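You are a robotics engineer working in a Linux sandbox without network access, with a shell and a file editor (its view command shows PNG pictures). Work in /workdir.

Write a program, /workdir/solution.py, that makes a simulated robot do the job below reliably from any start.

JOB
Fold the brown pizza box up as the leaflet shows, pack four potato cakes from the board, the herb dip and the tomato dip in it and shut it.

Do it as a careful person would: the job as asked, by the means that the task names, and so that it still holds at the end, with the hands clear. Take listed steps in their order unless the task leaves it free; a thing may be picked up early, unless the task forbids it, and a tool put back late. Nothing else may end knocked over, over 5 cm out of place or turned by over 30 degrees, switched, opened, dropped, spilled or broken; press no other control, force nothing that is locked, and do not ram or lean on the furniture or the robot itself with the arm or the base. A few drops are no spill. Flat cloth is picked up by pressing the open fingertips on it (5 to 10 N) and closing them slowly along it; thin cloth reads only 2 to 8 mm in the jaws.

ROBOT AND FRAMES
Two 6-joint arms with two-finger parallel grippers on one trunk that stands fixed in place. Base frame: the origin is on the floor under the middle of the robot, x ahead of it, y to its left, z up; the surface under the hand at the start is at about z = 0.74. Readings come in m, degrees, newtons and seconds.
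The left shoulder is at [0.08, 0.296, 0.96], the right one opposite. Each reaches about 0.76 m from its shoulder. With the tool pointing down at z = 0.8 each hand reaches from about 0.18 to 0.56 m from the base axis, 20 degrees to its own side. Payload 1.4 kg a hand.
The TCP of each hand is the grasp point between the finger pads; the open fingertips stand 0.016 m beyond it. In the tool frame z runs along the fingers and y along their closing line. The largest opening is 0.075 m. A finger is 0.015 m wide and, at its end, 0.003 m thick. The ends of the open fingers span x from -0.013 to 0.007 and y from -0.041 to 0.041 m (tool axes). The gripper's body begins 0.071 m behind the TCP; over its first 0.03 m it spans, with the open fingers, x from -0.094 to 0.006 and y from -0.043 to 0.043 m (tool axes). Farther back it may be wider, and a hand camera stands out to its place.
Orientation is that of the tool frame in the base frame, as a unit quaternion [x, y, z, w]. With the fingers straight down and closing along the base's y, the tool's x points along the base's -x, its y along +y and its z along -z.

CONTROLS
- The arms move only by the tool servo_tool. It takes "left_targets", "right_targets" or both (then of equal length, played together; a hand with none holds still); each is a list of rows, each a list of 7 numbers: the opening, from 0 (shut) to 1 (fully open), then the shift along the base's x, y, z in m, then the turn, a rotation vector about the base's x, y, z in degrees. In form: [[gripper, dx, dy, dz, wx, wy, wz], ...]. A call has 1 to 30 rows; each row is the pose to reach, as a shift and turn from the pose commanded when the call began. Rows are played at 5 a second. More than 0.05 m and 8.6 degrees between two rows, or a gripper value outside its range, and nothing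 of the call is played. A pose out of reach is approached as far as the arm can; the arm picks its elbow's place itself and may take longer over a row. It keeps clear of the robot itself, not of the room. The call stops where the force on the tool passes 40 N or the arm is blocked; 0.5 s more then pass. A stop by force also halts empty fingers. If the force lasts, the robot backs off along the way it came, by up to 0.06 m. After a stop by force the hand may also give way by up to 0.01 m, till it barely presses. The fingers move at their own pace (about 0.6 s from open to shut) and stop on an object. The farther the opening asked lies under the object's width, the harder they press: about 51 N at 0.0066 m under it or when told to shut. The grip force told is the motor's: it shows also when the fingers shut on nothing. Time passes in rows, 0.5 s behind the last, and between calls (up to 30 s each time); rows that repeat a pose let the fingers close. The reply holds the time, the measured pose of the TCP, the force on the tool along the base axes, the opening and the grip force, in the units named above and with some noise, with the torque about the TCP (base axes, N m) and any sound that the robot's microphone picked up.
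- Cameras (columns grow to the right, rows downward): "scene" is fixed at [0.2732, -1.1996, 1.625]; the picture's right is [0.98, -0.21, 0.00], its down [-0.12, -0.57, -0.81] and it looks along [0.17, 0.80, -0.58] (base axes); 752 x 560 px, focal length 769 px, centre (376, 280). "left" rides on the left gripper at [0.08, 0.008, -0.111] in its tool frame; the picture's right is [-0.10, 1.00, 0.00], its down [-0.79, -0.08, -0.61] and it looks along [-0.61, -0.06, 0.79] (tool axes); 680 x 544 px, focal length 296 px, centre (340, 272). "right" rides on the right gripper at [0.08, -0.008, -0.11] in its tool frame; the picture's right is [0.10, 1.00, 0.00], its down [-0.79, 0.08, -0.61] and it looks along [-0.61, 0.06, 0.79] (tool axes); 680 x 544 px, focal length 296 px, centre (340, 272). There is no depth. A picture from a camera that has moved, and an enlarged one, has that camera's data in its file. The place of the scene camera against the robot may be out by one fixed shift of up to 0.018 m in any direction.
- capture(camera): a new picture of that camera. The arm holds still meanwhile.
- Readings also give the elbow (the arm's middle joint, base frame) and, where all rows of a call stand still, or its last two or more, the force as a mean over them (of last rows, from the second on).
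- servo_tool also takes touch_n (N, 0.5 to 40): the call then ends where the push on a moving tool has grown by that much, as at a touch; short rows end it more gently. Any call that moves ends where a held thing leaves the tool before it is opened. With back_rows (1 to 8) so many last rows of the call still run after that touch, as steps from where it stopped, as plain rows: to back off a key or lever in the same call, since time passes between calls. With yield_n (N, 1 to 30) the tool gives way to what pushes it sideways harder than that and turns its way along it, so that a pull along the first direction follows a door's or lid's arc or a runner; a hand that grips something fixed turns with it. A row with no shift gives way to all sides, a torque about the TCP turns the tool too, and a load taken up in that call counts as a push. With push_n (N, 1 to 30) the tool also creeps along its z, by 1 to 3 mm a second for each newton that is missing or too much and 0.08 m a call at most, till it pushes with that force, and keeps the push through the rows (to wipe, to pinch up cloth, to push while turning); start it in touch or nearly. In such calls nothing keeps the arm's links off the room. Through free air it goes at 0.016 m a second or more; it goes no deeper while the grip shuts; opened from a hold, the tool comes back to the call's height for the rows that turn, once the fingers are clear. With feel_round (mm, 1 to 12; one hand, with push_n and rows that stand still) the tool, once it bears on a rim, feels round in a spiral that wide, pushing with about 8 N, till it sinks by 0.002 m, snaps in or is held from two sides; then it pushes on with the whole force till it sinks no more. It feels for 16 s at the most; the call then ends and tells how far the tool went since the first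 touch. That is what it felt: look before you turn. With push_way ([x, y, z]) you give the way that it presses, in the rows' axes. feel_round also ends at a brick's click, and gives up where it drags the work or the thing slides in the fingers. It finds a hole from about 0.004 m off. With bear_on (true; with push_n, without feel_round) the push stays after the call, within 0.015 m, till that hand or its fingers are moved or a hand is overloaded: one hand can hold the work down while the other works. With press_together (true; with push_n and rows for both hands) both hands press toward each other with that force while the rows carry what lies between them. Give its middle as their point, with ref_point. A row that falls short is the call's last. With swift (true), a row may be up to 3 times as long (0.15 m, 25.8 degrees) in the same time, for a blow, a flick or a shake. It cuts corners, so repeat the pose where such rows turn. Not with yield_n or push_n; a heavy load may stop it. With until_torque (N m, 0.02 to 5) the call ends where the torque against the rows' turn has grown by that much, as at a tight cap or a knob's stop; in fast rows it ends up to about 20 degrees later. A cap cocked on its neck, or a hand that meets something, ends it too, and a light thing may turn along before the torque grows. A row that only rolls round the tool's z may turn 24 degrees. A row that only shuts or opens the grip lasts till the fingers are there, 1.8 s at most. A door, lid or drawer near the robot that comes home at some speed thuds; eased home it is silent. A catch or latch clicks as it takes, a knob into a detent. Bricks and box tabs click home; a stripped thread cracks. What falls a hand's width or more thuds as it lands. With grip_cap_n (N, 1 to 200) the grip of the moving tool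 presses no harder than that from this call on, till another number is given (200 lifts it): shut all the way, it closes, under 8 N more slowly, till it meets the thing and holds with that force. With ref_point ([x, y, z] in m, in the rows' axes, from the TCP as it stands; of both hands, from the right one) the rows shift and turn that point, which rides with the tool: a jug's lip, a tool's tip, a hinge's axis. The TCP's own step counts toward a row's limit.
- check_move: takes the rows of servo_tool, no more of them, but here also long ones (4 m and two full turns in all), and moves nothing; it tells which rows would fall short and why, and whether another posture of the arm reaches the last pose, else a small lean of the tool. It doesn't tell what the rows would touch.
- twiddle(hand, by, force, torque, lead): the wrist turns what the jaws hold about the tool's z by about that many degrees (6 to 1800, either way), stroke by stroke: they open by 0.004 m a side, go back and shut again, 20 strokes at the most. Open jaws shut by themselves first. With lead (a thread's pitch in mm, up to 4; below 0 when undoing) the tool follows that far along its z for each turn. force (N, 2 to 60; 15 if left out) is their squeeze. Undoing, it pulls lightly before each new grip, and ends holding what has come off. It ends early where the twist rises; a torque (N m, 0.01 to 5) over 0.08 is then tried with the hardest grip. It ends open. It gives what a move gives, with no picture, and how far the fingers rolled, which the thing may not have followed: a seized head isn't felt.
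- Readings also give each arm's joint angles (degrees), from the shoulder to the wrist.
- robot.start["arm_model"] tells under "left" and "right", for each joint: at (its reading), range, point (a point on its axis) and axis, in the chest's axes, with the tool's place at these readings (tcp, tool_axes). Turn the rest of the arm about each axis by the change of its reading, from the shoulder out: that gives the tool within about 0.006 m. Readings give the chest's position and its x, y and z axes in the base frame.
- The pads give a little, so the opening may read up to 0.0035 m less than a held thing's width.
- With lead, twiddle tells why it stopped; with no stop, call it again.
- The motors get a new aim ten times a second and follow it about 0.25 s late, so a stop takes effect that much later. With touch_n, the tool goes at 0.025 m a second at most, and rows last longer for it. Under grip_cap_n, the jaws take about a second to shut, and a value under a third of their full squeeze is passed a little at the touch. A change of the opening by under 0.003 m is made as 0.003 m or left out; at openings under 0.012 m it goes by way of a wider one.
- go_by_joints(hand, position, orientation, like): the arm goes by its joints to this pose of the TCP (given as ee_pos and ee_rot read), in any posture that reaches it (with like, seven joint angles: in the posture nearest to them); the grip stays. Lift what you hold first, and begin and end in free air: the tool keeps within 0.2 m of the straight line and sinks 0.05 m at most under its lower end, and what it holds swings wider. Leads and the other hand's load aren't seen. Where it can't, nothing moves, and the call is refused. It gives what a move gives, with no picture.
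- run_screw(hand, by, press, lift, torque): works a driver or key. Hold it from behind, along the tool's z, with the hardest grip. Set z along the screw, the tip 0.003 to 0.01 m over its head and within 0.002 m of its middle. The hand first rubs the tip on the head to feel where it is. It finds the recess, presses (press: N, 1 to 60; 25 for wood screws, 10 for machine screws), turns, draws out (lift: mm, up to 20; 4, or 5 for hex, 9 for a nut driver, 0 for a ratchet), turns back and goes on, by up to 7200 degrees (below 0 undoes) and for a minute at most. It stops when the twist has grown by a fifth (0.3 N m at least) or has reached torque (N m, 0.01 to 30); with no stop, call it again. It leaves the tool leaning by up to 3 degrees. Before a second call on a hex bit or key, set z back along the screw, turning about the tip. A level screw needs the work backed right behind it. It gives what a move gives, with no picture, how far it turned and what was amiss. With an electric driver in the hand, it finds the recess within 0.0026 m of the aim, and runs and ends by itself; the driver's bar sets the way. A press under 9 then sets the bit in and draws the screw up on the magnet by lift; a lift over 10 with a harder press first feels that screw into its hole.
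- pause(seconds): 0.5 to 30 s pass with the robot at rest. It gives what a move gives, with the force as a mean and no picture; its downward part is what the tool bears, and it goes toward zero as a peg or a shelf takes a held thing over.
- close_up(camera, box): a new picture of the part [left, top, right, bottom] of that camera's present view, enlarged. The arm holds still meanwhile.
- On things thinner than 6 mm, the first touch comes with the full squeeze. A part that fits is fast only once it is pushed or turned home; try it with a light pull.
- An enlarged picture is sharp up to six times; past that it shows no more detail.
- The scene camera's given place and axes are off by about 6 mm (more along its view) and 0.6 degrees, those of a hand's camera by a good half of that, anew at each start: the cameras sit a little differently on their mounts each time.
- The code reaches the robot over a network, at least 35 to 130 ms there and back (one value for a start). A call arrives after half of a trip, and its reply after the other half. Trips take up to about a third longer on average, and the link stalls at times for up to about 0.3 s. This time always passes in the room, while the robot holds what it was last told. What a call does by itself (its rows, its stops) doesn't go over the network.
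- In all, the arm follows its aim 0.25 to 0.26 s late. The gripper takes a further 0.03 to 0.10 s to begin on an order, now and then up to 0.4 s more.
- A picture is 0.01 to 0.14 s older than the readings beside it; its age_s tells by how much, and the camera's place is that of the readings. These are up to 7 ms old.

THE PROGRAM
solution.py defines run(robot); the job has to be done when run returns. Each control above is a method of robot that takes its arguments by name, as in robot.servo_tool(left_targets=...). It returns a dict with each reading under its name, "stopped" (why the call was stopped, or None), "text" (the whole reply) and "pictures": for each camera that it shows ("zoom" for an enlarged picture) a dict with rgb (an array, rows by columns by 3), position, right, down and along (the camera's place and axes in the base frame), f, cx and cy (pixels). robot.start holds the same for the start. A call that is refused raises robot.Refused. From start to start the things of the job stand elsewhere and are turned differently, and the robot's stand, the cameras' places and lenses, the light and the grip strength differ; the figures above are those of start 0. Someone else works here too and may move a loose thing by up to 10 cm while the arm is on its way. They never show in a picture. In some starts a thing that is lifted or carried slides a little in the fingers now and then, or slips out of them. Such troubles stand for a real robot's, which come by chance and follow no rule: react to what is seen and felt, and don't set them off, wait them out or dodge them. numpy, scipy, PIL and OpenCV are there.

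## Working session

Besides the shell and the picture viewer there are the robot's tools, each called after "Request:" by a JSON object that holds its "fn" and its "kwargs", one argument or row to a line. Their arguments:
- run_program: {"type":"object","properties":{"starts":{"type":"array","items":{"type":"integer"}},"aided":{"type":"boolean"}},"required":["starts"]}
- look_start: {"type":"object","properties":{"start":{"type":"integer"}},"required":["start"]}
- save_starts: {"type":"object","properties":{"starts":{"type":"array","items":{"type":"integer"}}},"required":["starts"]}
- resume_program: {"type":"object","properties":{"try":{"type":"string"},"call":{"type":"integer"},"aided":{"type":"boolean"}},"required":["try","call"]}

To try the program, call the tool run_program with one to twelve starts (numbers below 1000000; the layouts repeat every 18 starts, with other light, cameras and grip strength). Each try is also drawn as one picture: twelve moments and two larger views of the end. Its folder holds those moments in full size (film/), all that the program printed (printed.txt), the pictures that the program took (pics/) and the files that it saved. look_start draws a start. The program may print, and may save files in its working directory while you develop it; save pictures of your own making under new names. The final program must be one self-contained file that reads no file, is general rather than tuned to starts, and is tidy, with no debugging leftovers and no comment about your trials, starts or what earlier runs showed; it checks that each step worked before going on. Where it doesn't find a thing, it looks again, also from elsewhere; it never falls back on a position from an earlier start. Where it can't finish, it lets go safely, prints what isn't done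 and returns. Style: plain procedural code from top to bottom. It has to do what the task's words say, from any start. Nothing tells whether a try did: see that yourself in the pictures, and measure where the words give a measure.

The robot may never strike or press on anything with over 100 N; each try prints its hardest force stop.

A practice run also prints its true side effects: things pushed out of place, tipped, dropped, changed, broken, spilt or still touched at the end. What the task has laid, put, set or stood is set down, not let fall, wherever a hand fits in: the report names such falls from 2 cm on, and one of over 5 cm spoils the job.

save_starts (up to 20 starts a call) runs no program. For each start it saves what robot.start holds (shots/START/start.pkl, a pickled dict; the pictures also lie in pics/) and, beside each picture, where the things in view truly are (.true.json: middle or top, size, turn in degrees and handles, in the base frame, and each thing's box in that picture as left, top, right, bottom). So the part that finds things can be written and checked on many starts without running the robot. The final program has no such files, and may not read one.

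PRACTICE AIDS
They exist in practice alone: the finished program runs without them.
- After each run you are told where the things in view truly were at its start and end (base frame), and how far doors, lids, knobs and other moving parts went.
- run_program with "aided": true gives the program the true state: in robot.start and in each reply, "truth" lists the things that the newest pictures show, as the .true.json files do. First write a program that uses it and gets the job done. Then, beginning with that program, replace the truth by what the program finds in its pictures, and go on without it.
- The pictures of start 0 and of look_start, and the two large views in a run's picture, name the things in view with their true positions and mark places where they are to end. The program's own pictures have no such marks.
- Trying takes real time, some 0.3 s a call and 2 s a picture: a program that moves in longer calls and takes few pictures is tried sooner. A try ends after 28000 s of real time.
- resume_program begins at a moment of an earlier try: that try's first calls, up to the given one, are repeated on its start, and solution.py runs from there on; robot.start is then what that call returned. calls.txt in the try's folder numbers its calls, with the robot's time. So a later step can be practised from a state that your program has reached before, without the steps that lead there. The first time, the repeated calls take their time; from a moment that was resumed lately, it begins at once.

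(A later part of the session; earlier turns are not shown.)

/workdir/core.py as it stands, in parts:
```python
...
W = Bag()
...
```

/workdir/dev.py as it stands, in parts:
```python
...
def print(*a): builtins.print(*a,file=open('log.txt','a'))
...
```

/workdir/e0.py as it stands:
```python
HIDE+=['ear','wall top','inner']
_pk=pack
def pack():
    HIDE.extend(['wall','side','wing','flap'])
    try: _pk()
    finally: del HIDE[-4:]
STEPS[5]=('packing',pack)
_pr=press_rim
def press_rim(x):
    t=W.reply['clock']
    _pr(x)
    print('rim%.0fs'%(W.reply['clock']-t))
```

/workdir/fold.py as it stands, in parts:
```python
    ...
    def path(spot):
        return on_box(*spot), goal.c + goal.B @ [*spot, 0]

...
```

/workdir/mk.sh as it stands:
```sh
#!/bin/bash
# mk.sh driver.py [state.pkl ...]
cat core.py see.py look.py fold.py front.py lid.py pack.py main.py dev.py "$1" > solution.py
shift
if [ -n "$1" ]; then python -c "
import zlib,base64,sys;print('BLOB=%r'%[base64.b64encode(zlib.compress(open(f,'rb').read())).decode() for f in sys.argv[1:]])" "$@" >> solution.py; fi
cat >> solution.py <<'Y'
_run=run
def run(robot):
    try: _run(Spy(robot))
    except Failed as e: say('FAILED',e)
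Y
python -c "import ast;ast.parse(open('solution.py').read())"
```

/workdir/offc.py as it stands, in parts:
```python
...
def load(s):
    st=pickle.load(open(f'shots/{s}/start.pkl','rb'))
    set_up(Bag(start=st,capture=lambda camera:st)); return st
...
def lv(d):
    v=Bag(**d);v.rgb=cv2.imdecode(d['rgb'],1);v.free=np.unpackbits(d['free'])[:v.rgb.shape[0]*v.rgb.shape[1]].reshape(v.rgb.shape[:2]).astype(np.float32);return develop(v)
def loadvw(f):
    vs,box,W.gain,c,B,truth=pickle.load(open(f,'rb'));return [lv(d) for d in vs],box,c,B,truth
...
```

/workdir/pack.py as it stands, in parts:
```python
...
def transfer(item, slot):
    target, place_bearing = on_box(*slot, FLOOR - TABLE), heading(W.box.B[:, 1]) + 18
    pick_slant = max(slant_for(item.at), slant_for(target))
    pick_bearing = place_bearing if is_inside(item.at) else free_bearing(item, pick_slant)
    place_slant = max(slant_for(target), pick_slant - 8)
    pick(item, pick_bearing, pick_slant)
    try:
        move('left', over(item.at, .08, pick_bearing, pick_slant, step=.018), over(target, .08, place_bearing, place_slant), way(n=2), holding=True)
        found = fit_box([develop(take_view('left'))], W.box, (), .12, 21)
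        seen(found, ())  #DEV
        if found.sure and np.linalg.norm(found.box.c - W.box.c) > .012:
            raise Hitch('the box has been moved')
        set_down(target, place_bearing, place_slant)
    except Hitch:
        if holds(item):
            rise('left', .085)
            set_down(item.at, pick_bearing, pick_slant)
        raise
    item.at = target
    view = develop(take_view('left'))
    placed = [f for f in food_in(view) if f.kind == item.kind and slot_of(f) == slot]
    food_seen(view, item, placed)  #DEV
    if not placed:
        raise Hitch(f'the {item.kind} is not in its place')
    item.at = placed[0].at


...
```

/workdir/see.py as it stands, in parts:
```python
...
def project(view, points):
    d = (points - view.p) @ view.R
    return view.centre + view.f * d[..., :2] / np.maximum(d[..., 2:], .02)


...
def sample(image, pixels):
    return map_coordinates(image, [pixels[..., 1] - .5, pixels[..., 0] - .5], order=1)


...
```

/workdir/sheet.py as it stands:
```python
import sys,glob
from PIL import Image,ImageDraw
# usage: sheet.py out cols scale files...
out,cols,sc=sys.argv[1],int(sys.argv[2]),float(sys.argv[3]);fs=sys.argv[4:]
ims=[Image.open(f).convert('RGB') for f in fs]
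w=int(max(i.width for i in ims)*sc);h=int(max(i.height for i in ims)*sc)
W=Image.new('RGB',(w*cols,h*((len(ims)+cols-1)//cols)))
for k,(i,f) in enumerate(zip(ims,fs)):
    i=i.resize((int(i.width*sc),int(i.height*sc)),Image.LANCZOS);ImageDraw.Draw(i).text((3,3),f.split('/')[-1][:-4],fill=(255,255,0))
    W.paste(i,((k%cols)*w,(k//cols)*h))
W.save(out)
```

```bash
cd /workdir && python - <<'P'
s=open('pack.py').read()
s=s.replace('''W.box, (), .12, 21)''','''W.box, (), .008, 0)''').replace('''if found.sure and np.linalg.norm(found.box.c - W.box.c) > .012:''','''if found.share < .55 or np.linalg.norm(found.box.c - W.box.c) > .012:''')
open('pack.py','w').write(s)
P
./mk.sh e0.py
```

```text
(no output)
```

Request:
{"fn": "run_program", "kwargs": {
  "starts": [21,22,23,25,28,30,33],
  "aided": true
}}

```text
start 21: the program ran to its end; ended at 1756 s after 1214 calls; force stops 1, the hardest at 40 N; side effects: none; picture: runs/122_start21/film.png
truly, at the start (base frame, m): brown pizza box middle [0.457, -0.194, 0.741], turned 170.0 degrees; potato cake middle [0.482, 0.121, 0.758], turned -156.0 degrees; brown pizza box inside top [0.457, -0.195, 0.743], turned 170.0 degrees; potato cake middle [0.421, 0.182, 0.758], turned 134.0 degrees; potato cake middle [0.485, 0.241, 0.758], turned -86.0 degrees; potato cake middle [0.546, 0.181, 0.758], turned -16.0 degrees; herb dip middle [0.55, 0.305, 0.761], turned -46.0 degrees; tomato dip middle [0.609, 0.243, 0.761], turned -46.0 degrees; brown pizza box right front ear middle [0.359, -0.047, 0.741], turned to -0.0 degrees (shut 90.0, open 0.0); brown pizza box right side middle [0.337, -0.173, 0.741], turned to 0.0 degrees (shut 90.0, open 0.0); brown pizza box front wall middle [0.479, -0.068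, 0.741], turned to -0.0 degrees (shut 90.0, open 0.0); brown pizza box wall top middle [0.484, -0.04, 0.741], turned to -0.0 degrees (shut 90.0, open 0.0); brown pizza box inner wall middle [0.489, -0.012, 0.741], turned to 0.0 degrees (shut 90.0, open 0.0); brown pizza box right back ear middle [0.315, -0.298, 0.741], turned to 0.0 degrees (shut 90.0, open 0.0); brown pizza box back wall middle [0.436, -0.319, 0.741], turned to -0.0 degrees (shut 90.0, open 0.0); brown pizza box left front ear middle [0.599, -0.089, 0.741], turned to -0.0 degrees (shut 90.0, open 0.0)
truly, at the end (base frame, m): board middle [0.516, 0.213, 0.744], turned -46.0 degrees; brown pizza box wall top middle [0.393, 0.031, 0.793], turned to 80.5 degrees (shut 90.0, open 0.0); brown pizza box front wall middle [0.393, 0.035, 0.767], turned to 89.5 degrees (shut 90.0, open 0.0); brown pizza box inner wall middle [0.393, 0.028, 0.769], turned to 98.5 degrees (shut 90.0, open 0.0)
truly, parts that move: brown pizza box right front ear turns from 90 (shut) to 0 (open) degrees: -0 at the start, -1.3 to 163.5 on the way, 89.6 at the end; brown pizza box right side turns from 90 (shut) to 0 (open) degrees: 0 at the start, 0 to 126.2 on the way, 89.8 at the end; brown pizza box front wall turns from 90 (shut) to 0 (open) degrees: -0 at the start, -1 to 90.6 on the way, 89.5 at the end; brown pizza box wall top turns from 90 (shut) to 0 (open) degrees: -0 at the start, -0 to 83.6 on the way, 80.5 at the end; brown pizza box inner wall turns from 90 (shut) to 0 (open) degrees: 0 at the start, 0 to 121.6 on the way, 98.5 at the end; brown pizza box right back ear turns from 90 (shut) to 0 (open) degrees: 0 at the start, -1.3 to 161.9 on the way, 89.5 at the end; brown pizza box back wall turns from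 90 (shut) to 0 (open) degrees: -0 at the start, -0.9 to 90.5 on the way, 88.7 at the end; brown pizza box left front ear turns from 90 (shut) to 0 (open) degrees: -0 at the start, -29.7 to 161.4 on the way, 89.6 at the end
food 79; up 459; in 559; wall 686; wings 977; lid 1030; packing 1174; box 1209;

start 22: the program ran to its end; ended at 1825 s after 1274 calls; force stops 1, the hardest at 40 N; side effects: none; picture: runs/122_start22/film.png
truly, at the start (base frame, m): brown pizza box middle [0.509, -0.236, 0.741], turned 158.0 degrees; potato cake middle [0.569, 0.151, 0.758], turned -22.0 degrees; brown pizza box inside top [0.509, -0.237, 0.743], turned 158.0 degrees; potato cake middle [0.482, 0.069, 0.758], turned 48.0 degrees; potato cake middle [0.568, 0.065, 0.758], turned -92.0 degrees; potato cake middle [0.481, 0.155, 0.758], turned 118.0 degrees; herb dip middle [0.391, 0.071, 0.761], turned 88.0 degrees; tomato dip middle [0.393, 0.157, 0.761], turned 88.0 degrees; brown pizza box right side middle [0.396, -0.189, 0.741], turned to 0.0 degrees (shut 90.0, open 0.0); board middle [0.48, 0.111, 0.744], turned 88.0 degrees; brown pizza box right front ear middle [0.445, -0.071, 0.741], turned to -0.0 degrees (shut 90.0, open 0.0); brown pizza box right back ear middle [0.348, -0.306, 0.741], turned to 0.0 degrees (shut 90.0, open 0.0); brown pizza box front wall middle [0.558, -0.118, 0.741], turned to -0.0 degrees (shut 90.0, open 0.0); brown pizza box wall top middle [0.569, -0.091, 0.741], turned to -0.0 degrees (shut 90.0, open 0.0); brown pizza box back wall middle [0.461, -0.353, 0.741], turned to -0.0 degrees (shut 90.0, open 0.0); brown pizza box inner wall middle [0.58, -0.065, 0.741], turned to 0.0 degrees (shut 90.0, open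 0.0)
truly, at the end (base frame, m): board middle [0.48, 0.112, 0.744], turned 88.0 degrees; brown pizza box wall top middle [0.395, 0.008, 0.793], turned to 85.8 degrees (shut 90.0, open 0.0); brown pizza box front wall middle [0.395, 0.012, 0.767], turned to 89.5 degrees (shut 90.0, open 0.0); brown pizza box inner wall middle [0.395, 0.005, 0.768], turned to 93.4 degrees (shut 90.0, open 0.0); brown pizza box back wall middle [0.412, -0.192, 0.767], turned to 88.3 degrees (shut 90.0, open 0.0)
truly, parts that move: brown pizza box right side turns from 90 (shut) to 0 (open) degrees: 0 at the start, 0 to 123.8 on the way, 89.9 at the end; brown pizza box right front ear turns from 90 (shut) to 0 (open) degrees: -0 at the start, -1.1 to 163.7 on the way, 89.6 at the end; brown pizza box right back ear turns from 90 (shut) to 0 (open) degrees: 0 at the start, -1.1 to 90 on the way, 89.5 at the end; brown pizza box front wall turns from 90 (shut) to 0 (open) degrees: -0 at the start, -0.9 to 90.7 on the way, 89.5 at the end; brown pizza box wall top turns from 90 (shut) to 0 (open) degrees: -0 at the start, -0 to 89.1 on the way, 85.8 at the end; brown pizza box back wall turns from 90 (shut) to 0 (open) degrees: -0 at the start, -0.3 to 90.6 on the way, 88.3 at the end; brown pizza box inner wall turns from 90 (shut) to 0 (open) degrees: 0 at the start, 0 to 122.2 on the way, 93.4 at the end; brown pizza box right lid wing turns from 90 (shut) to 0 (open) degrees: 0 at the start, 0 to 122.2 on the way, 89.9 at the end
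food 79; up 390; in 490; wall 644; wings 936; lid 986; packing 1227; box 1269;

start 23: the program ran to its end; ended at 1836 s after 1209 calls; force stops 0; side effects: none; picture: runs/122_start23/film.png
truly, at the start (base frame, m): brown pizza box middle [0.463, -0.121, 0.741], turned 173.0 degrees; potato cake middle [0.554, 0.168, 0.758], turned -106.0 degrees; brown pizza box inside top [0.463, -0.123, 0.743], turned 173.0 degrees; potato cake middle [0.468, 0.16, 0.758], turned -176.0 degrees; potato cake middle [0.463, 0.247, 0.758], turned -36.0 degrees; potato cake middle [0.549, 0.256, 0.758], turned 34.0 degrees; herb dip middle [0.455, 0.338, 0.761], turned 4.0 degrees; tomato dip middle [0.541, 0.344, 0.761], turned 4.0 degrees; brown pizza box right side middle [0.342, -0.107, 0.741], turned to 0.0 degrees (shut 90.0, open 0.0); brown pizza box right front ear middle [0.357, 0.019, 0.741], turned to -0.0 degrees (shut 90.0, open 0.0); brown pizza box right back ear middle [0.327, -0.233, 0.741], turned to 0.0 degrees (shut 90.0, open 0.0); brown pizza box front wall middle [0.478, 0.005, 0.741], turned to -0.0 degrees (shut 90.0, open 0.0); brown pizza box wall top middle [0.481, 0.034, 0.741], turned to -0.0 degrees (shut 90.0, open 0.0); brown pizza box inner wall middle [0.485, 0.062, 0.741], turned to 0.0 degrees (shut 90.0, open 0.0); brown pizza box back wall middle [0.448, -0.248, 0.741], turned to -0.0 degrees (shut 90.0, open 0.0); brown pizza box right lid wing middle [0.322, -0.359, 0.741], turned to 0.0 degrees (shut 90.0, open 0.0)
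truly, at the end (base frame, m): board middle [0.505, 0.253, 0.744], turned 4.0 degrees; brown pizza box wall top middle [0.389, 0.038, 0.793], turned to 83.2 degrees (shut 90.0, open 0.0); brown pizza box front wall middle [0.388, 0.041, 0.767], turned to 89.5 degrees (shut 90.0, open 0.0); brown pizza box inner wall middle [0.389, 0.034, 0.768], turned to 95.9 degrees (shut 90.0, open 0.0)
truly, parts that move: brown pizza box right side turns from 90 (shut) to 0 (open) degrees: 0 at the start, 0 to 128.6 on the way, 90.1 at the end; brown pizza box right front ear turns from 90 (shut) to 0 (open) degrees: -0 at the start, -0.6 to 162.9 on the way, 89.6 at the end; brown pizza box right back ear turns from 90 (shut) to 0 (open) degrees: 0 at the start, -0.6 to 162.7 on the way, 89.5 at the end; brown pizza box front wall turns from 90 (shut) to 0 (open) degrees: -0 at the start, -1.1 to 91.2 on the way, 89.5 at the end; brown pizza box wall top turns from 90 (shut) to 0 (open) degrees: -0 at the start, -0 to 86.4 on the way, 83.2 at the end; brown pizza box inner wall turns from 90 (shut) to 0 (open) degrees: 0 at the start, 0 to 121.2 on the way, 95.9 at the end; brown pizza box back wall turns from 90 (shut) to 0 (open) degrees: -0 at the start, -0.5 to 90.5 on the way, 88.7 at the end; brown pizza box right lid wing turns from 90 (shut) to 0 (open) degrees: 0 at the start, 0 to 138.5 on the way, 90.2 at the end
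food 79; up 415; in 529; wall 670; wings 944; lid 996; packing 1169; box 1204;

start 25: the program ran to its end; ended at 1732 s after 1210 calls; force stops 0; side effects: potato cake was dropped, not set down; potato cake was let fall 7 cm into its place; picture: runs/122_start25/film.png
truly, at the start (base frame, m): brown pizza box middle [0.503, -0.127, 0.741], turned 165.0 degrees; potato cake middle [0.532, 0.292, 0.758], turned 98.0 degrees; brown pizza box inside top [0.502, -0.128, 0.743], turned 165.0 degrees; potato cake middle [0.503, 0.211, 0.758], turned 28.0 degrees; potato cake middle [0.584, 0.178, 0.758], turned -112.0 degrees; potato cake middle [0.614, 0.259, 0.758], turned -42.0 degrees; herb dip middle [0.418, 0.244, 0.761], turned 68.0 degrees; tomato dip middle [0.45, 0.324, 0.761], turned 68.0 degrees; brown pizza box right side middle [0.385, -0.096, 0.741], turned to 0.0 degrees (shut 90.0, open 0.0); brown pizza box right front ear middle [0.417, 0.028, 0.741], turned to -0.0 degrees (shut 90.0, open 0.0); brown pizza box right back ear middle [0.352, -0.218, 0.741], turned to 0.0 degrees (shut 90.0, open 0.0); brown pizza box front wall middle [0.535, -0.004, 0.741], turned to -0.0 degrees (shut 90.0, open 0.0); brown pizza box back wall middle [0.47, -0.25, 0.741], turned to -0.0 degrees (shut 90.0, open 0.0); brown pizza box wall top middle [0.543, 0.024, 0.741], turned to -0.0 degrees (shut 90.0, open 0.0); brown pizza box right lid wing middle [0.33, -0.342, 0.741], turned to 0.0 degrees (shut 90.0, open 0.0); brown pizza box inner wall middle [0.55, 0.052, 0.741], turned to 0.0 degrees (shut 90.0, open 0.0)
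truly, at the end (base frame, m): brown pizza box middle [0.389, -0.083, 0.741], turned -179.0 degrees; potato cake middle [0.413, -0.074, 0.753], turned -47.0 degrees; brown pizza box inside top [0.389, -0.084, 0.743], turned -179.0 degrees; potato cake middle [0.584, 0.178, 0.758], turned -112.0 degrees; potato cake middle [0.614, 0.259, 0.758], turned -42.0 degrees; herb dip middle [0.425, -0.137, 0.756], turned 7.0 degrees; tomato dip middle [0.353, -0.14, 0.756], turned -5.0 degrees; potato cake middle [0.532, 0.292, 0.758], turned 98.0 degrees; brown pizza box lid flap middle [0.394, -0.397, 0.887], turned to 49.8 degrees (shut 90.0, open 0.0); brown pizza box right lid wing middle [0.301, -0.305, 0.836], turned to 90.8 degrees (shut 90.0, open 0.0); brown pizza box lid middle [0.393, -0.311, 0.817], turned to -0.8 degrees (shut 90.0, open 0.0); board middle [0.516, 0.251, 0.744], turned 68.0 degrees; brown pizza box left lid wing middle [0.483, -0.302, 0.836], turned to 93.0 degrees (shut 90.0, open 0.0); brown pizza box wall top middle [0.388, 0.016, 0.793], turned to 84.7 degrees (shut 90.0, open 0.0); brown pizza box inner wall middle [0.388, 0.012, 0.768], turned to 94.5 degrees (shut 90.0, open 0.0); brown pizza box back wall middle [0.391, -0.206, 0.755], turned to 31.4 degrees (shut 90.0, open 0.0)
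truly, parts that move: brown pizza box right side turns from 90 (shut) to 0 (open) degrees: 0 at the start, 0 to 99.1 on the way, 90.1 at the end; brown pizza box right front ear turns from 90 (shut) to 0 (open) degrees: -0 at the start, -1.3 to 164 on the way, 89.6 at the end; brown pizza box right back ear turns from 90 (shut) to 0 (open) degrees: 0 at the start, -1.2 to 90 on the way, 87.8 at the end; brown pizza box front wall turns from 90 (shut) to 0 (open) degrees: -0 at the start, -1 to 90.6 on the way, 89.5 at the end; brown pizza box back wall turns from 90 (shut) to 0 (open) degrees: -0 at the start, -0.6 to 90.5 on the way, 31.4 at the end; brown pizza box wall top turns from 90 (shut) to 0 (open) degrees: -0 at the start, -0 to 86.1 on the way, 84.7 at the end; brown pizza box right lid wing turns from 90 (shut) to 0 (open) degrees: 0 at the start, 0 to 126.6 on the way, 90.8 at the end; brown pizza box inner wall turns from 90 (shut) to 0 (open) degrees: 0 at the start, -1.1 to 131 on the way, 94.5 at the end
food 79; up 459; in 559; wall 716; wings 1018; lid 1070; FAILED some of the food is not found

start 28: the program ran to its end; ended at 2050 s after 1393 calls; force stops 0; side effects: none; picture: runs/122_start28/film.png
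truly, at the start (base frame, m): brown pizza box middle [0.489, -0.244, 0.741], turned 161.0 degrees; potato cake middle [0.381, 0.143, 0.758], turned 165.0 degrees; brown pizza box inside top [0.488, -0.245, 0.743], turned 161.0 degrees; potato cake middle [0.444, 0.085, 0.758], turned 95.0 degrees; potato cake middle [0.506, 0.146, 0.758], turned -45.0 degrees; potato cake middle [0.443, 0.205, 0.758], turned 25.0 degrees; herb dip middle [0.381, 0.019, 0.761], turned 135.0 degrees; tomato dip middle [0.319, 0.08, 0.761], turned 135.0 degrees; brown pizza box right side middle [0.373, -0.205, 0.741], turned to 0.0 degrees (shut 90.0, open 0.0); brown pizza box right front ear middle [0.414, -0.084, 0.741], turned to -0.0 degrees (shut 90.0, open 0.0); brown pizza box right back ear middle [0.333, -0.325, 0.741], turned to 0.0 degrees (shut 90.0, open 0.0); brown pizza box front wall middle [0.529, -0.123, 0.741], turned to -0.0 degrees (shut 90.0, open 0.0); brown pizza box wall top middle [0.539, -0.096, 0.741], turned to -0.0 degrees (shut 90.0, open 0.0); brown pizza box inner wall middle [0.548, -0.069, 0.741], turned to 0.0 degrees (shut 90.0, open 0.0); board middle [0.412, 0.112, 0.744], turned 135.0 degrees; brown pizza box back wall middle [0.448, -0.364, 0.741], turned to -0.0 degrees (shut 90.0, open 0.0)
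truly, at the end (base frame, m): brown pizza box middle [0.33, -0.137, 0.741], turned -176.0 degrees; board middle [0.414, 0.126, 0.744], turned 135.0 degrees; brown pizza box back wall middle [0.338, -0.239, 0.767], turned to 88.4 degrees (shut 90.0, open 0.0); brown pizza box wall top middle [0.323, -0.038, 0.793], turned to 82.8 degrees (shut 90.0, open 0.0); brown pizza box right lid wing middle [0.239, -0.147, 0.77], turned to 90.5 degrees (shut 90.0, open 0.0); brown pizza box front wall middle [0.322, -0.035, 0.767], turned to 89.5 degrees (shut 90.0, open 0.0); brown pizza box lid middle [0.331, -0.143, 0.79], turned to 92.9 degrees (shut 90.0, open 0.0); brown pizza box right side middle [0.234, -0.144, 0.767], turned to 89.8 degrees (shut 90.0, open 0.0); brown pizza box inner wall middle [0.323, -0.042, 0.768], turned to 96.3 degrees (shut 90.0, open 0.0)
truly, parts that move: brown pizza box right side turns from 90 (shut) to 0 (open) degrees: 0 at the start, 0 to 125.7 on the way, 89.8 at the end; brown pizza box right front ear turns from 90 (shut) to 0 (open) degrees: -0 at the start, -1 to 163.7 on the way, 89.6 at the end; brown pizza box right back ear turns from 90 (shut) to 0 (open) degrees: 0 at the start, -1 to 163.6 on the way, 89.5 at the end; brown pizza box front wall turns from 90 (shut) to 0 (open) degrees: -0 at the start, -0.4 to 90.6 on the way, 89.5 at the end; brown pizza box wall top turns from 90 (shut) to 0 (open) degrees: -0 at the start, -0.1 to 85.6 on the way, 82.8 at the end; brown pizza box inner wall turns from 90 (shut) to 0 (open) degrees: 0 at the start, -0.8 to 126.8 on the way, 96.3 at the end; brown pizza box back wall turns from 90 (shut) to 0 (open) degrees: -0 at the start, -0.7 to 90.5 on the way, 88.4 at the end;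 brown pizza box right lid wing turns from 90 (shut) to 0 (open) degrees: 0 at the start, 0 to 124.3 on the way, 90.5 at the end
food 79; up 517; in 633; wall 790; wings 1134; lid 1184; packing 1353; box 1388;

start 30: the program ran to its end; ended at 1837 s after 1274 calls; force stops 0; side effects: none; picture: runs/122_start30/film.png
truly, at the start (base frame, m): brown pizza box middle [0.483, -0.223, 0.741], turned 167.0 degrees; potato cake middle [0.544, 0.109, 0.758], turned -79.0 degrees; brown pizza box inside top [0.483, -0.225, 0.743], turned 167.0 degrees; potato cake middle [0.525, 0.193, 0.758], turned -9.0 degrees; potato cake middle [0.438, 0.176, 0.758], turned 131.0 degrees; potato cake middle [0.458, 0.093, 0.758], turned 61.0 degrees; herb dip middle [0.369, 0.074, 0.761], turned 101.0 degrees; tomato dip middle [0.352, 0.158, 0.761], turned 101.0 degrees; brown pizza box right front ear middle [0.393, -0.072, 0.741], turned to -0.0 degrees (shut 90.0, open 0.0); brown pizza box right side middle [0.364, -0.196, 0.741], turned to 0.0 degrees (shut 90.0, open 0.0); brown pizza box front wall middle [0.511, -0.099, 0.741], turned to -0.0 degrees (shut 90.0, open 0.0); brown pizza box wall top middle [0.518, -0.071, 0.741], turned to -0.0 degrees (shut 90.0, open 0.0); brown pizza box inner wall middle [0.524, -0.043, 0.741], turned to 0.0 degrees (shut 90.0, open 0.0); brown pizza box right back ear middle [0.336, -0.32, 0.741], turned to 0.0 degrees (shut 90.0, open 0.0); board middle [0.447, 0.133, 0.744], turned 101.0 degrees; brown pizza box back wall middle [0.455, -0.347, 0.741], turned to -0.0 degrees (shut 90.0, open 0.0)
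truly, at the end (base frame, m): board middle [0.447, 0.135, 0.744], turned 101.0 degrees; brown pizza box wall top middle [0.4, 0.03, 0.793], turned to 80.5 degrees (shut 90.0, open 0.0); brown pizza box front wall middle [0.4, 0.033, 0.767], turned to 89.5 degrees (shut 90.0, open 0.0); brown pizza box inner wall middle [0.401, 0.026, 0.769], turned to 98.7 degrees (shut 90.0, open 0.0); brown pizza box back wall middle [0.423, -0.17, 0.767], turned to 87.6 degrees (shut 90.0, open 0.0)
truly, parts that move: brown pizza box right front ear turns from 90 (shut) to 0 (open) degrees: -0 at the start, -1.3 to 163 on the way, 89.6 at the end; brown pizza box right side turns from 90 (shut) to 0 (open) degrees: 0 at the start, 0 to 126.9 on the way, 90.2 at the end; brown pizza box front wall turns from 90 (shut) to 0 (open) degrees: -0 at the start, -1.1 to 90.7 on the way, 89.5 at the end; brown pizza box wall top turns from 90 (shut) to 0 (open) degrees: -0 at the start, -0 to 83.8 on the way, 80.5 at the end; brown pizza box inner wall turns from 90 (shut) to 0 (open) degrees: 0 at the start, -1.2 to 121.8 on the way, 98.7 at the end; brown pizza box right back ear turns from 90 (shut) to 0 (open) degrees: 0 at the start, -1.2 to 162.4 on the way, 89.5 at the end; brown pizza box back wall turns from 90 (shut) to 0 (open) degrees: -0 at the start, -0.6 to 90.5 on the way, 87.6 at the end; brown pizza box right lid wing turns from 90 (shut) to 0 (open) degrees: 0 at the start, 0 to 138.4 on the way, 90.1 at the end
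food 79; up 478; in 578; wall 718; wings 1040; lid 1090; packing 1234; box 1269;

start 33: the program ran to its end; ended at 2093 s after 1595 calls; force stops 1, the hardest at 40 N; side effects: none; picture: runs/122_start33/film.png
truly, at the start (base frame, m): brown pizza box middle [0.441, -0.233, 0.741], turned 154.0 degrees; potato cake middle [0.496, 0.166, 0.758], turned -61.0 degrees; brown pizza box inside top [0.441, -0.234, 0.743], turned 154.0 degrees; potato cake middle [0.453, 0.241, 0.758], turned 9.0 degrees; potato cake middle [0.419, 0.125, 0.758], turned 79.0 degrees; potato cake middle [0.375, 0.199, 0.758], turned 149.0 degrees; herb dip middle [0.34, 0.08, 0.761], turned 119.0 degrees; tomato dip middle [0.298, 0.156, 0.761], turned 119.0 degrees; brown pizza box right front ear middle [0.389, -0.064, 0.741], turned to -0.0 degrees (shut 90.0, open 0.0); brown pizza box right side middle [0.332, -0.178, 0.741], turned to 0.0 degrees (shut 90.0, open 0.0); board middle [0.396, 0.161, 0.744], turned 119.0 degrees; brown pizza box right back ear middle [0.276, -0.292, 0.741], turned to 0.0 degrees (shut 90.0, open 0.0); brown pizza box front wall middle [0.498, -0.119, 0.741], turned to -0.0 degrees (shut 90.0, open 0.0); brown pizza box wall top middle [0.511, -0.093, 0.741], turned to -0.0 degrees (shut 90.0, open 0.0); brown pizza box inner wall middle [0.523, -0.068, 0.741], turned to 0.0 degrees (shut 90.0, open 0.0); brown pizza box back wall middle [0.385, -0.347, 0.741], turned to -0.0 degrees (shut 90.0, open 0.0)
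truly, at the end (base frame, m): brown pizza box middle [0.388, -0.088, 0.741], turned -180.0 degrees; brown pizza box inside top [0.388, -0.09, 0.743], turned -180.0 degrees; potato cake middle [0.453, 0.241, 0.758], turned 9.0 degrees; potato cake middle [0.419, 0.125, 0.758], turned 79.0 degrees; potato cake middle [0.375, 0.199, 0.758], turned 149.0 degrees; herb dip middle [0.34, 0.08, 0.761], turned 119.0 degrees; tomato dip middle [0.298, 0.156, 0.761], turned 119.0 degrees; brown pizza box lid flap middle [0.389, -0.403, 0.888], turned to 48.0 degrees (shut 90.0, open 0.0); brown pizza box right lid wing middle [0.297, -0.309, 0.837], turned to 90.0 degrees (shut 90.0, open 0.0); board middle [0.396, 0.161, 0.744], turned 119.0 degrees; brown pizza box lid middle [0.389, -0.316, 0.818], turned to -0.8 degrees (shut 90.0, open 0.0); brown pizza box left lid wing middle [0.479, -0.309, 0.837], turned to 93.9 degrees (shut 90.0, open 0.0); brown pizza box wall top middle [0.388, 0.01, 0.793], turned to 87.8 degrees (shut 90.0, open 0.0); brown pizza box front wall middle [0.388, 0.014, 0.767], turned to 89.4 degrees (shut 90.0, open 0.0); brown pizza box right back ear middle [0.32, -0.188, 0.767], turned to 88.3 degrees (shut 90.0, open 0.0); brown pizza box back wall middle [0.388, -0.212, 0.755], turned to 31.6 degrees (shut 90.0, open 0.0)
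truly, parts that move: brown pizza box right front ear turns from 90 (shut) to 0 (open) degrees: -0 at the start, -0.8 to 164.2 on the way, 89.6 at the end; brown pizza box right side turns from 90 (shut) to 0 (open) degrees: 0 at the start, 0 to 128.2 on the way, 90 at the end; brown pizza box right back ear turns from 90 (shut) to 0 (open) degrees: 0 at the start, -0.2 to 162.8 on the way, 88.3 at the end; brown pizza box front wall turns from 90 (shut) to 0 (open) degrees: -0 at the start, -1 to 90.7 on the way, 89.4 at the end; brown pizza box wall top turns from 90 (shut) to 0 (open) degrees: -0 at the start, -0 to 89 on the way, 87.8 at the end; brown pizza box inner wall turns from 90 (shut) to 0 (open) degrees: 0 at the start, -1.5 to 121.2 on the way, 91.4 at the end; brown pizza box back wall turns from 90 (shut) to 0 (open) degrees: -0 at the start, -0.9 to 90.5 on the way, 31.6 at the end; brown pizza box lid flap turns from 90 (shut) to 0 (open) degrees: 0 at the start, 0 to 100 on the way, 48 at the end
food 142; up 571; in 641; wall 799; wings 1075; lid 1125; FAILED the food cannot be packed
```

```bash
cd /workdir; ./lg2.sh 122 | awk '/^==/{n=0} {n++; if(n==1||n>4) print}' | sed -E 's/<stock ([0-9]) [^>]*>/<st\1>/g' | cut -c1-900
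```

```text
== 122_start21
 iw=41 fw=35 . [656:0,1,0.5 81/153] {heard: click, click']} <rim18s> fw=93 |686
 . nw=14 nw=32 nw=69 nw=95 . fw=6 fw=13  <HITCH lift_stroke row 11 (right):  40 N (the readings are from after the stop)> fw=15 . fw=32 fw=67 . fw=92 . f=16 f=31 f=69 |977
 . l=-2 bw=32 |1030
 l=-2 bw=33 <st3> <gc44.6/2.4> . <gc43.4/3.0> . <gc42.1/3.8> . <gh45.0/6.9> . <gc43.5/2.9> . <gt44.6/6.2> . l=-3 bw=33 <st1> |1174
  l=88 bw=91 |1209

== 122_start22
 . fw=33 iw=35 . [602:-1,1,0.9 86/164] {heard: click, click']} <rim32s> fw=95(89) |644
 . nw=5 nw=20 nw=33 nw=65 . nw=93 . fw=6 fw=15 fw=28 . fw=68 fw=94 . f=14 f=30 f=68 |936
 . bw=32 l=-0 |986
 bw=32 l=-1 <st3> <food 1011 tomato dip box -16,-257 err -24,33 NONE> <HITCH transfer the tomato dip is not where it was> bw=31 l=0 <st3> <gt44.9/6.4>  <HITCH transfer row 7 (left): the held thing left the tool> l=-1 bw=32 <st3> <gh44.6/3.6> . <gt44.9/5.9> .  <gc39.6/5.6> <HITCH transfer the cake is not in the fingers> l=-0 bw=32 <st3> <gc41.3/3.3> . <gc42.0/2.9> . <gc40.6/4.7> . <gc40.8/4.3> . bw=31 l=0 <st1> |1227
   <HITCH close_lid row 2 (right):  40 N (the readings are from after the stop)> bw=89 l=91 |1269

== 122_start23
 . fw=34 iw=31 . [640:0,3,-0.4 84/165] {heard: click, click']} <rim20s> fw=93 [670:1,5,-1.0 274/296] |670
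 . nw=15 nw=31 nw=70 nw=94 . fw=6 fw=21 fw=35 . fw=65 . fw=92 . f=15 f=31 f=69 |944
 . l=-2 bw=33 |996
 l=-3 bw=34 <st3> <food 1021 herb dip box -83,-419 err -25,37 NONE> <HITCH transfer the herb dip is not where it was> l=-3 bw=34 <st3> <gc40.9/3.0> . <gh44.5/6.0> . <gc43.2/2.2> . <gt44.5/6.5> . <gc42.1/2.9> . <gc42.1/3.3> . l=-1 bw=32 <st1> |1169
  l=90 bw=90 |1204

== 122_start25
 . fw=33 iw=38 .  [673:1,2,0.7 92/168] {heard: click, click']} <rim30s> fw=92 |716
 . nw=18 nw=33 nw=66 . nw=95 . fw=14 fw=26 . fw=41 fw=67 . fw=94 . f=16 f=31 f=42 f=50 |1018
 . l=-1 bw=32 |1070
 l=-1 bw=32 <st3> <gh44.5/6.4> . <gt44.8/5.5> . <gc39.8/4.9> <HITCH transfer the cake is not in the fingers> l=-0 bw=32 <st3>  <gc39.9/4.6>  <HITCH transfer row 15 (left): the held thing left the tool> l=1 bw=30 <st8>
== 122_start28
 . iw=35 fw=37 .  [747:1,1,-0.2 85/153] {heard: click, click']} <rim30s> fw=94 [790:0,5,0.0 262/283] |790
 . nw=3 nw=22 nw=35 nw=66 nw=93 . fw=-1 fw=2 fw=4 fw=21 . fw=31 fw=63 . fw=86 fw=96 . f=14 f=30 f=69 |1134
 . l=-1 bw=32 |1184
 l=-0 bw=31 <st2> <gt44.6/6.7> . <gc40.0/4.6> . <gc42.1/3.6> . <gh44.8/7.3> [1268:-1,10,-0.1 57/57] <gc43.6/2.0> . <food 1298 cake box -77,103 err 41,-47 NONE> <HITCH transfer the cake is not where it was> . l=-0 bw=31 <st3> <gc43.6/2.7> . l=-0 bw=31 <st1> |1353
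  l=91 bw=89 |1388

== 122_start30
 iw=32 fw=36 . [676:1,3,0.6 91/166] {heard: click, click']} <rim30s> fw=92 [718:5,4,-0.5 265/293] |718
 . nw=12 nw=30 nw=42 . nw=69 nw=95 . fw=9 fw=20 fw=29 . fw=69 fw=94 . f=15 f=29 f=41 . f=50 |1040
 . l=-1 bw=32 |1090
 l=0 bw=31 <st3> <gt44.8/4.7> . <gh45.0/5.8> . <gc43.8/2.9> . <gc43.5/3.3> . <gc44.2/2.3> . <gc42.5/4.0> [1215:0,-1,0.3 101/141] l=-0 bw=31 <st1> |1234
  l=96 bw=83 |1269

== 122_start33
 . fw=37 iw=33 .  [756:-1,0,0.9 89/164] {heard: click, click']} <rim30s> fw=93 |799
 . nw=14 nw=29 nw=41 nw=67 nw=93 . fw=13 fw=26 . fw=46 fw=68 fw=95 . f=22 f=35 f=48 |1075
 . l=-2 bw=33 |1125
 bw=31 l=0 <st2> <HITCH transfer left row 2: the arm would meet the robot's body; short by 0.005 m and 0.0 d> bw=31 l=-0 <st2> <HITCH transfer left row 2: the arm would meet the robot's body; short by 0.003 m and 0.0 d> l=-2 bw=33 <st2> <HITCH transfer left row 3: the arm would meet the robot's body; short by 0.004 m and 0.0 degr> bw=33 l=-2 <st3> <HITCH transfer left row 2: the arm would meet the robot's body; short by 0.007 m and 0.0 d> l=-1 bw=32 <st3> <HITCH transfer left row 2: the arm would meet the robot's body; short by 0.004 m and 0.0 d> l=-2 bw=32 <st3> <HITCH transfer left row 2: the arm would meet the robot's body; short by 0.006 m and 0.0 d> l=-0 bw=31 <st3> <HITCH transfer left row 2: the arm would meet the robot's body; short by 0.004 m and 0.0 d> bw=32 l=-2 <st3> <HITCH transfer left row 2: the arm would meet the robot's body; short by 0.006 m and 0.0 d> l=-1 bw=32 <st2> 
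```

```bash
cd /workdir && sed -n '/MARK folding the lid/,$p' runs/122_start25/log.txt | cut -c1-200; ls runs/122_start25/food*; sed -n '/MARK folding the lid/,$p' runs/122_start22/log.txt | cut -c1-200 | head -24;  ls runs/122_start22/food*|xargs -n1 basename|tr '\n' ' '
```

```text
MARK folding the lid 1070 1558
1564 see1076 @384,-86,180 d0,0,-0.2 351/404 l=-1 bw=32 | 
stock 3 c-119,-292:91 c-230,-337:74 c-199,-258:72 c-148,-371:61 h-35,-326:92 t-67,-403:70
gh44.5/6.4
1597 see1100 @384,-85,180 d0,2,-0.5 88/90 | 
gt44.8/5.5
1624 see1119 @386,-89,180 d1,-2,-0.2 56/58 | 
gc39.8/4.9
HITCH transfer the cake is not in the fingers
1654 see1145 @385,-86,180 d1,1,-0.3 350/391 l=-0 bw=32 | 
stock 3 c-118,-294:92 c-228,-338:77 c-197,-258:75 c-145,-370:62 h-34,56:76 t38,58:81
1679 EXTRA ['stopped in row 15 (left hand): the held thing left the tool; the commanded pose is now the measured one']
gc39.9/4.6
1684 EXTRA ['stopped in row 15 (left hand): the held thing left the tool; the commanded pose is now the measured one']
HITCH transfer stopped in row 15 (left hand): the held thing left the tool; the commanded pose is now the measured one
1694 see1181 @384,-86,180 d0,1,-0.2 336/379 l=1 bw=30 | 
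stock 8 c-150,-371:80 c-230,-337:78 c-198,-258:77 h-34,55:75 t38,58:79
FAILED some of the food is not found
Not done: packing, shutting the box (some of the food is not found).
runs/122_start25/food1092.jpg
runs/122_start25/food1095.jpg
runs/122_start25/food1107.jpg
runs/122_start25/food1111.jpg
runs/122_start25/food1114.jpg
runs/122_start25/food1126.jpg
runs/122_start25/food1130.jpg
runs/122_start25/food1133.jpg
runs/122_start25/food1161.jpg
runs/122_start25/food1164.jpg
MARK folding the lid 986 1467
1472 see992 @388,-105,182 d-2,0,0.4 314/392 bw=32 l=-1 | 
stock 3 c-193,-242:84 c-106,-251:82 c-100,-164:73 c-187,-157:70 h-9,-171:81 t-17,-258:83
  food 1011 tomato dip box -16,-257 err -24,33 NONE
HITCH transfer the tomato dip is not where it was
1506 see1021 @387,-105,182 d-3,-1,0.3 313/389 bw=31 l=0 | 
stock 3 c-193,-243:83 c-106,-252:82 c-100,-165:74 c-187,-158:70 h-10,-172:83 t-34,-222:83
gt44.9/6.4
1534 EXTRA ['stopped in row 7 (left hand): the held thing left the tool; the commanded pose is now the measured one']
HITCH transfer stopped in row 7 (left hand): the held thing left the tool; the commanded pose is now the measured one
1545 see1055 @388,-105,182 d-2,0,0.4 271/335 l=-1 bw=32 | 
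stock 3 c-193,-242:84 c-106,-250:82 c-99,-164:74 c-187,-156:70 h-9,-171:83 t-41,-219:73
gh44.6/3.6
1578 see1079 @387,-105,182 d-4,-1,0.3 94/113 | 
gt44.9/5.9
1603 see1098 @388,-108,182 d-2,-3,0.3 58/60 | 
1624 EXTRA ['stopped in row 15 (left hand): the held thing left the tool; the commanded pose is now the measured one']
gc39.6/5.6
HITCH transfer the cake is not in the fingers
1636 see1127 @387,-106,182 d-3,-1,0.3 304/365 l=-0 bw=32 | 
stock 3 c-106,-254:85 c-194,-243:84 c-100,-165:73 c-188,-158:71 h-36,52:74 t37,54:78
gc41.3/3.3
1667 see1151 @387,-106,182 d-3,-2,0.3 96/104 | 
gc42.0/2.9
food1008.jpg food1011.jpg food1037.jpg food1040.jpg food1071.jpg food1074.jpg food1086.jpg food1090.jpg food1093.jpg food1105.jpg food1109.jpg food1112.jpg food1143.jpg food1146.jpg food1158.jpg food1162.jpg food1165.jpg food1177.jpg food1181.jpg food1184.jpg food1196.jpg food1200.jpg food1203.jpg food1215.jpg 
```

```bash
cd /workdir && python sheet.py v/s.png 3 0.62 runs/122_start25/food1130.jpg runs/122_start25/food1133.jpg runs/122_start25/food1164.jpg runs/122_start22/food1112.jpg runs/122_start22/food1146.jpg runs/122_start25/see1181.jpg; sed -n 1160,1172p runs/122_start25/calls.txt | tr '\n' ';'
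```

```text
1160 1670.7 s servo_tool;1161 1670.7 s capture;1162 1671.1 s check_move;1163 1672.6 s servo_tool;1164 1672.7 s capture;1165 1673.0 s check_move;1166 1678.7 s servo_tool;1167 1678.7 s check_move;1168 1679.5 s servo_tool;1169 1679.5 s check_move;1170 1683.7 s servo_tool;1171 1683.7 s check_move;1172 1685.1 s servo_tool;
```

View /workdir/v/s.png

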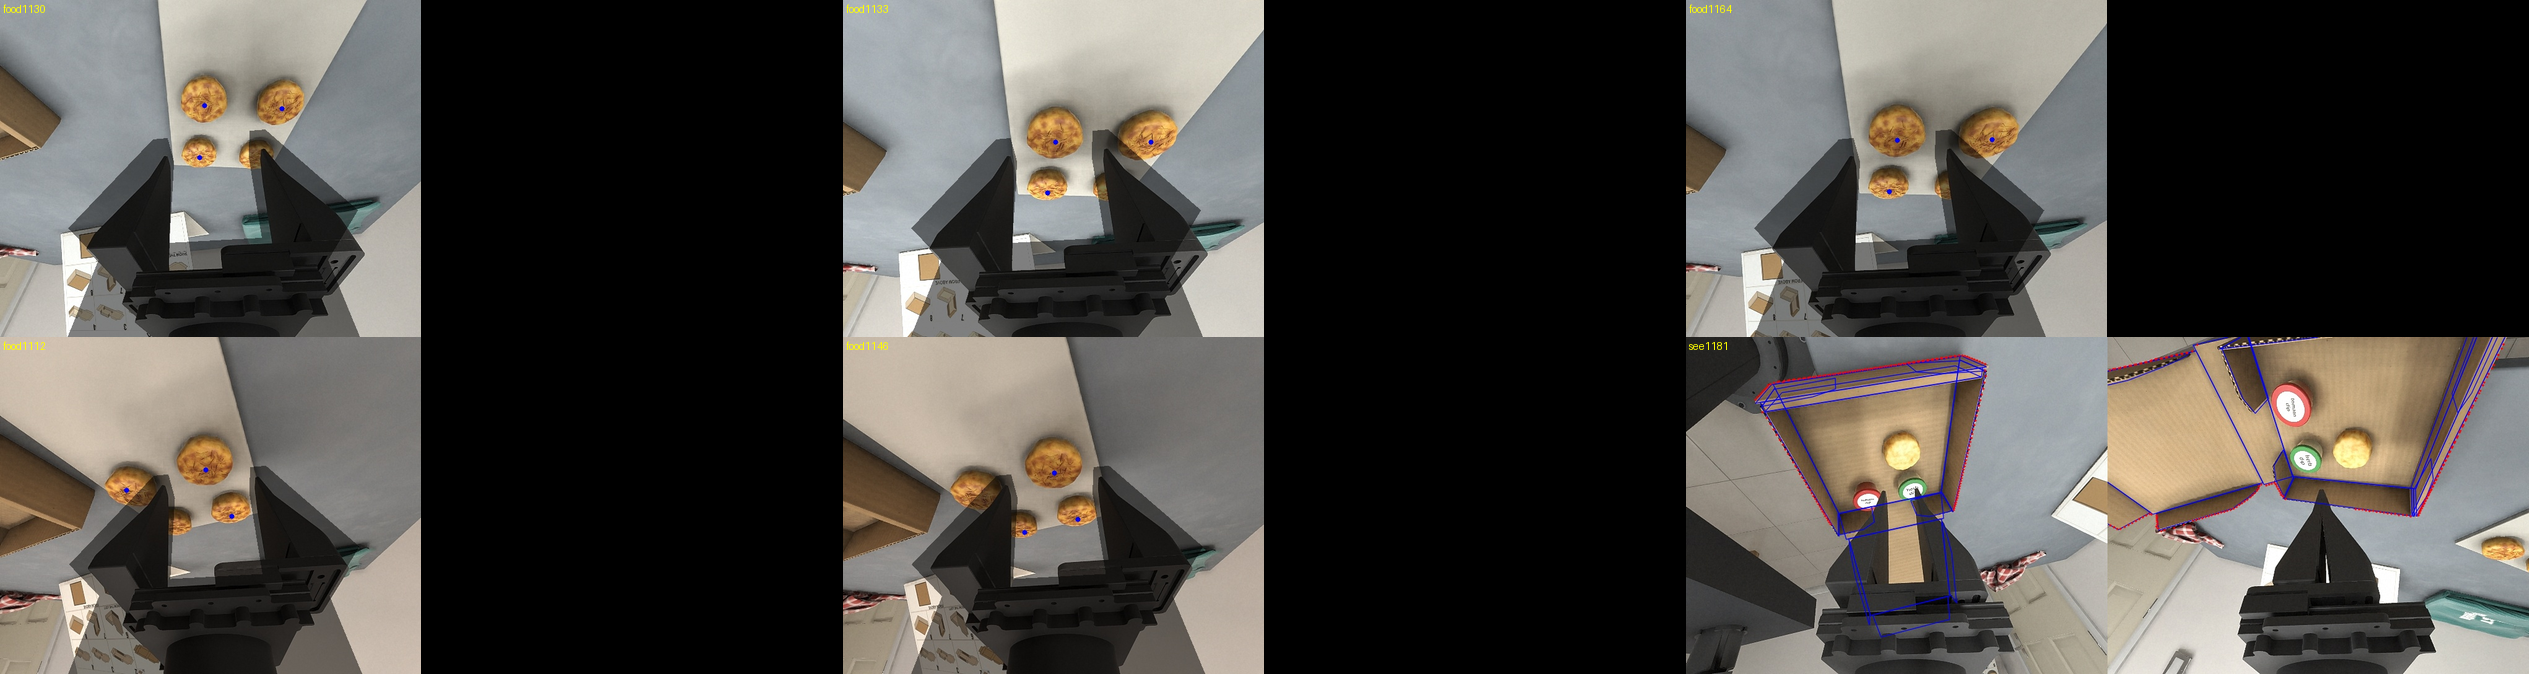

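```bash
cd /workdir && cat > t23.py <<'X'
exec(open('offc.py').read());load(0)
def stats(v,P,r=.018):
    a=np.linspace(0,6.28,24);pts=np.array([P+[q*np.cos(t),q*np.sin(t),0] for t in a for q in np.linspace(0,r,6)])
    u=project(v,pts);w=sample(v.warmth,u);g=sample(v.green,u);l=sample(v.light,u);fr=sample(v.free,u)
    if fr.mean()<.9: return None
    return np.percentile(w,[10,50,90]),np.median(g),np.median(l)
for f in ['runs/122_start25/vw1181.pkl','runs/122_start22/vw1227.pkl','runs/122_start21/vw1174.pkl']:
  if not os.path.exists(f): continue
  vs,box,c,B,truth=loadvw(f)
  st=pickle.load(open(f.replace('vw','st'),'rb'));G=st[1]
  for v in vs:
    for t in truth:
        if 'cake' in t['name']:
            P=G[0]@[*t['centre'][:2],.74]+G[1]+[0,0,.023];print(f[5:16],'cake',stats(v,P))
    print('card',stats(v,box.c+box.B@[.04,-.04,.003]),stats(v,box.c+box.B@[0,.2,.06]))
X
python t23.py | sed 's/np.float32//g; s/array//g' | grep -v "cake None"
```

```text
122_start25 cake (([0.177, 0.203, 0.23 ]), (0.00368146), (242.38226))
card (([0.16 , 0.163, 0.165]), (0.0071599963), (143.67421)) (([0.154, 0.156, 0.16 ]), (0.0065567438), (163.92603))
122_start25 cake (([0.211, 0.227, 0.262]), (0.004507269), (239.72116))
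122_start25 cake (([0.275, 0.308, 0.325]), (0.00017222848), (162.93182))
card (([0.159, 0.162, 0.165]), (0.007347251), (152.44357)) (([0.153, 0.156, 0.159]), (0.00608691), (177.5087))
```

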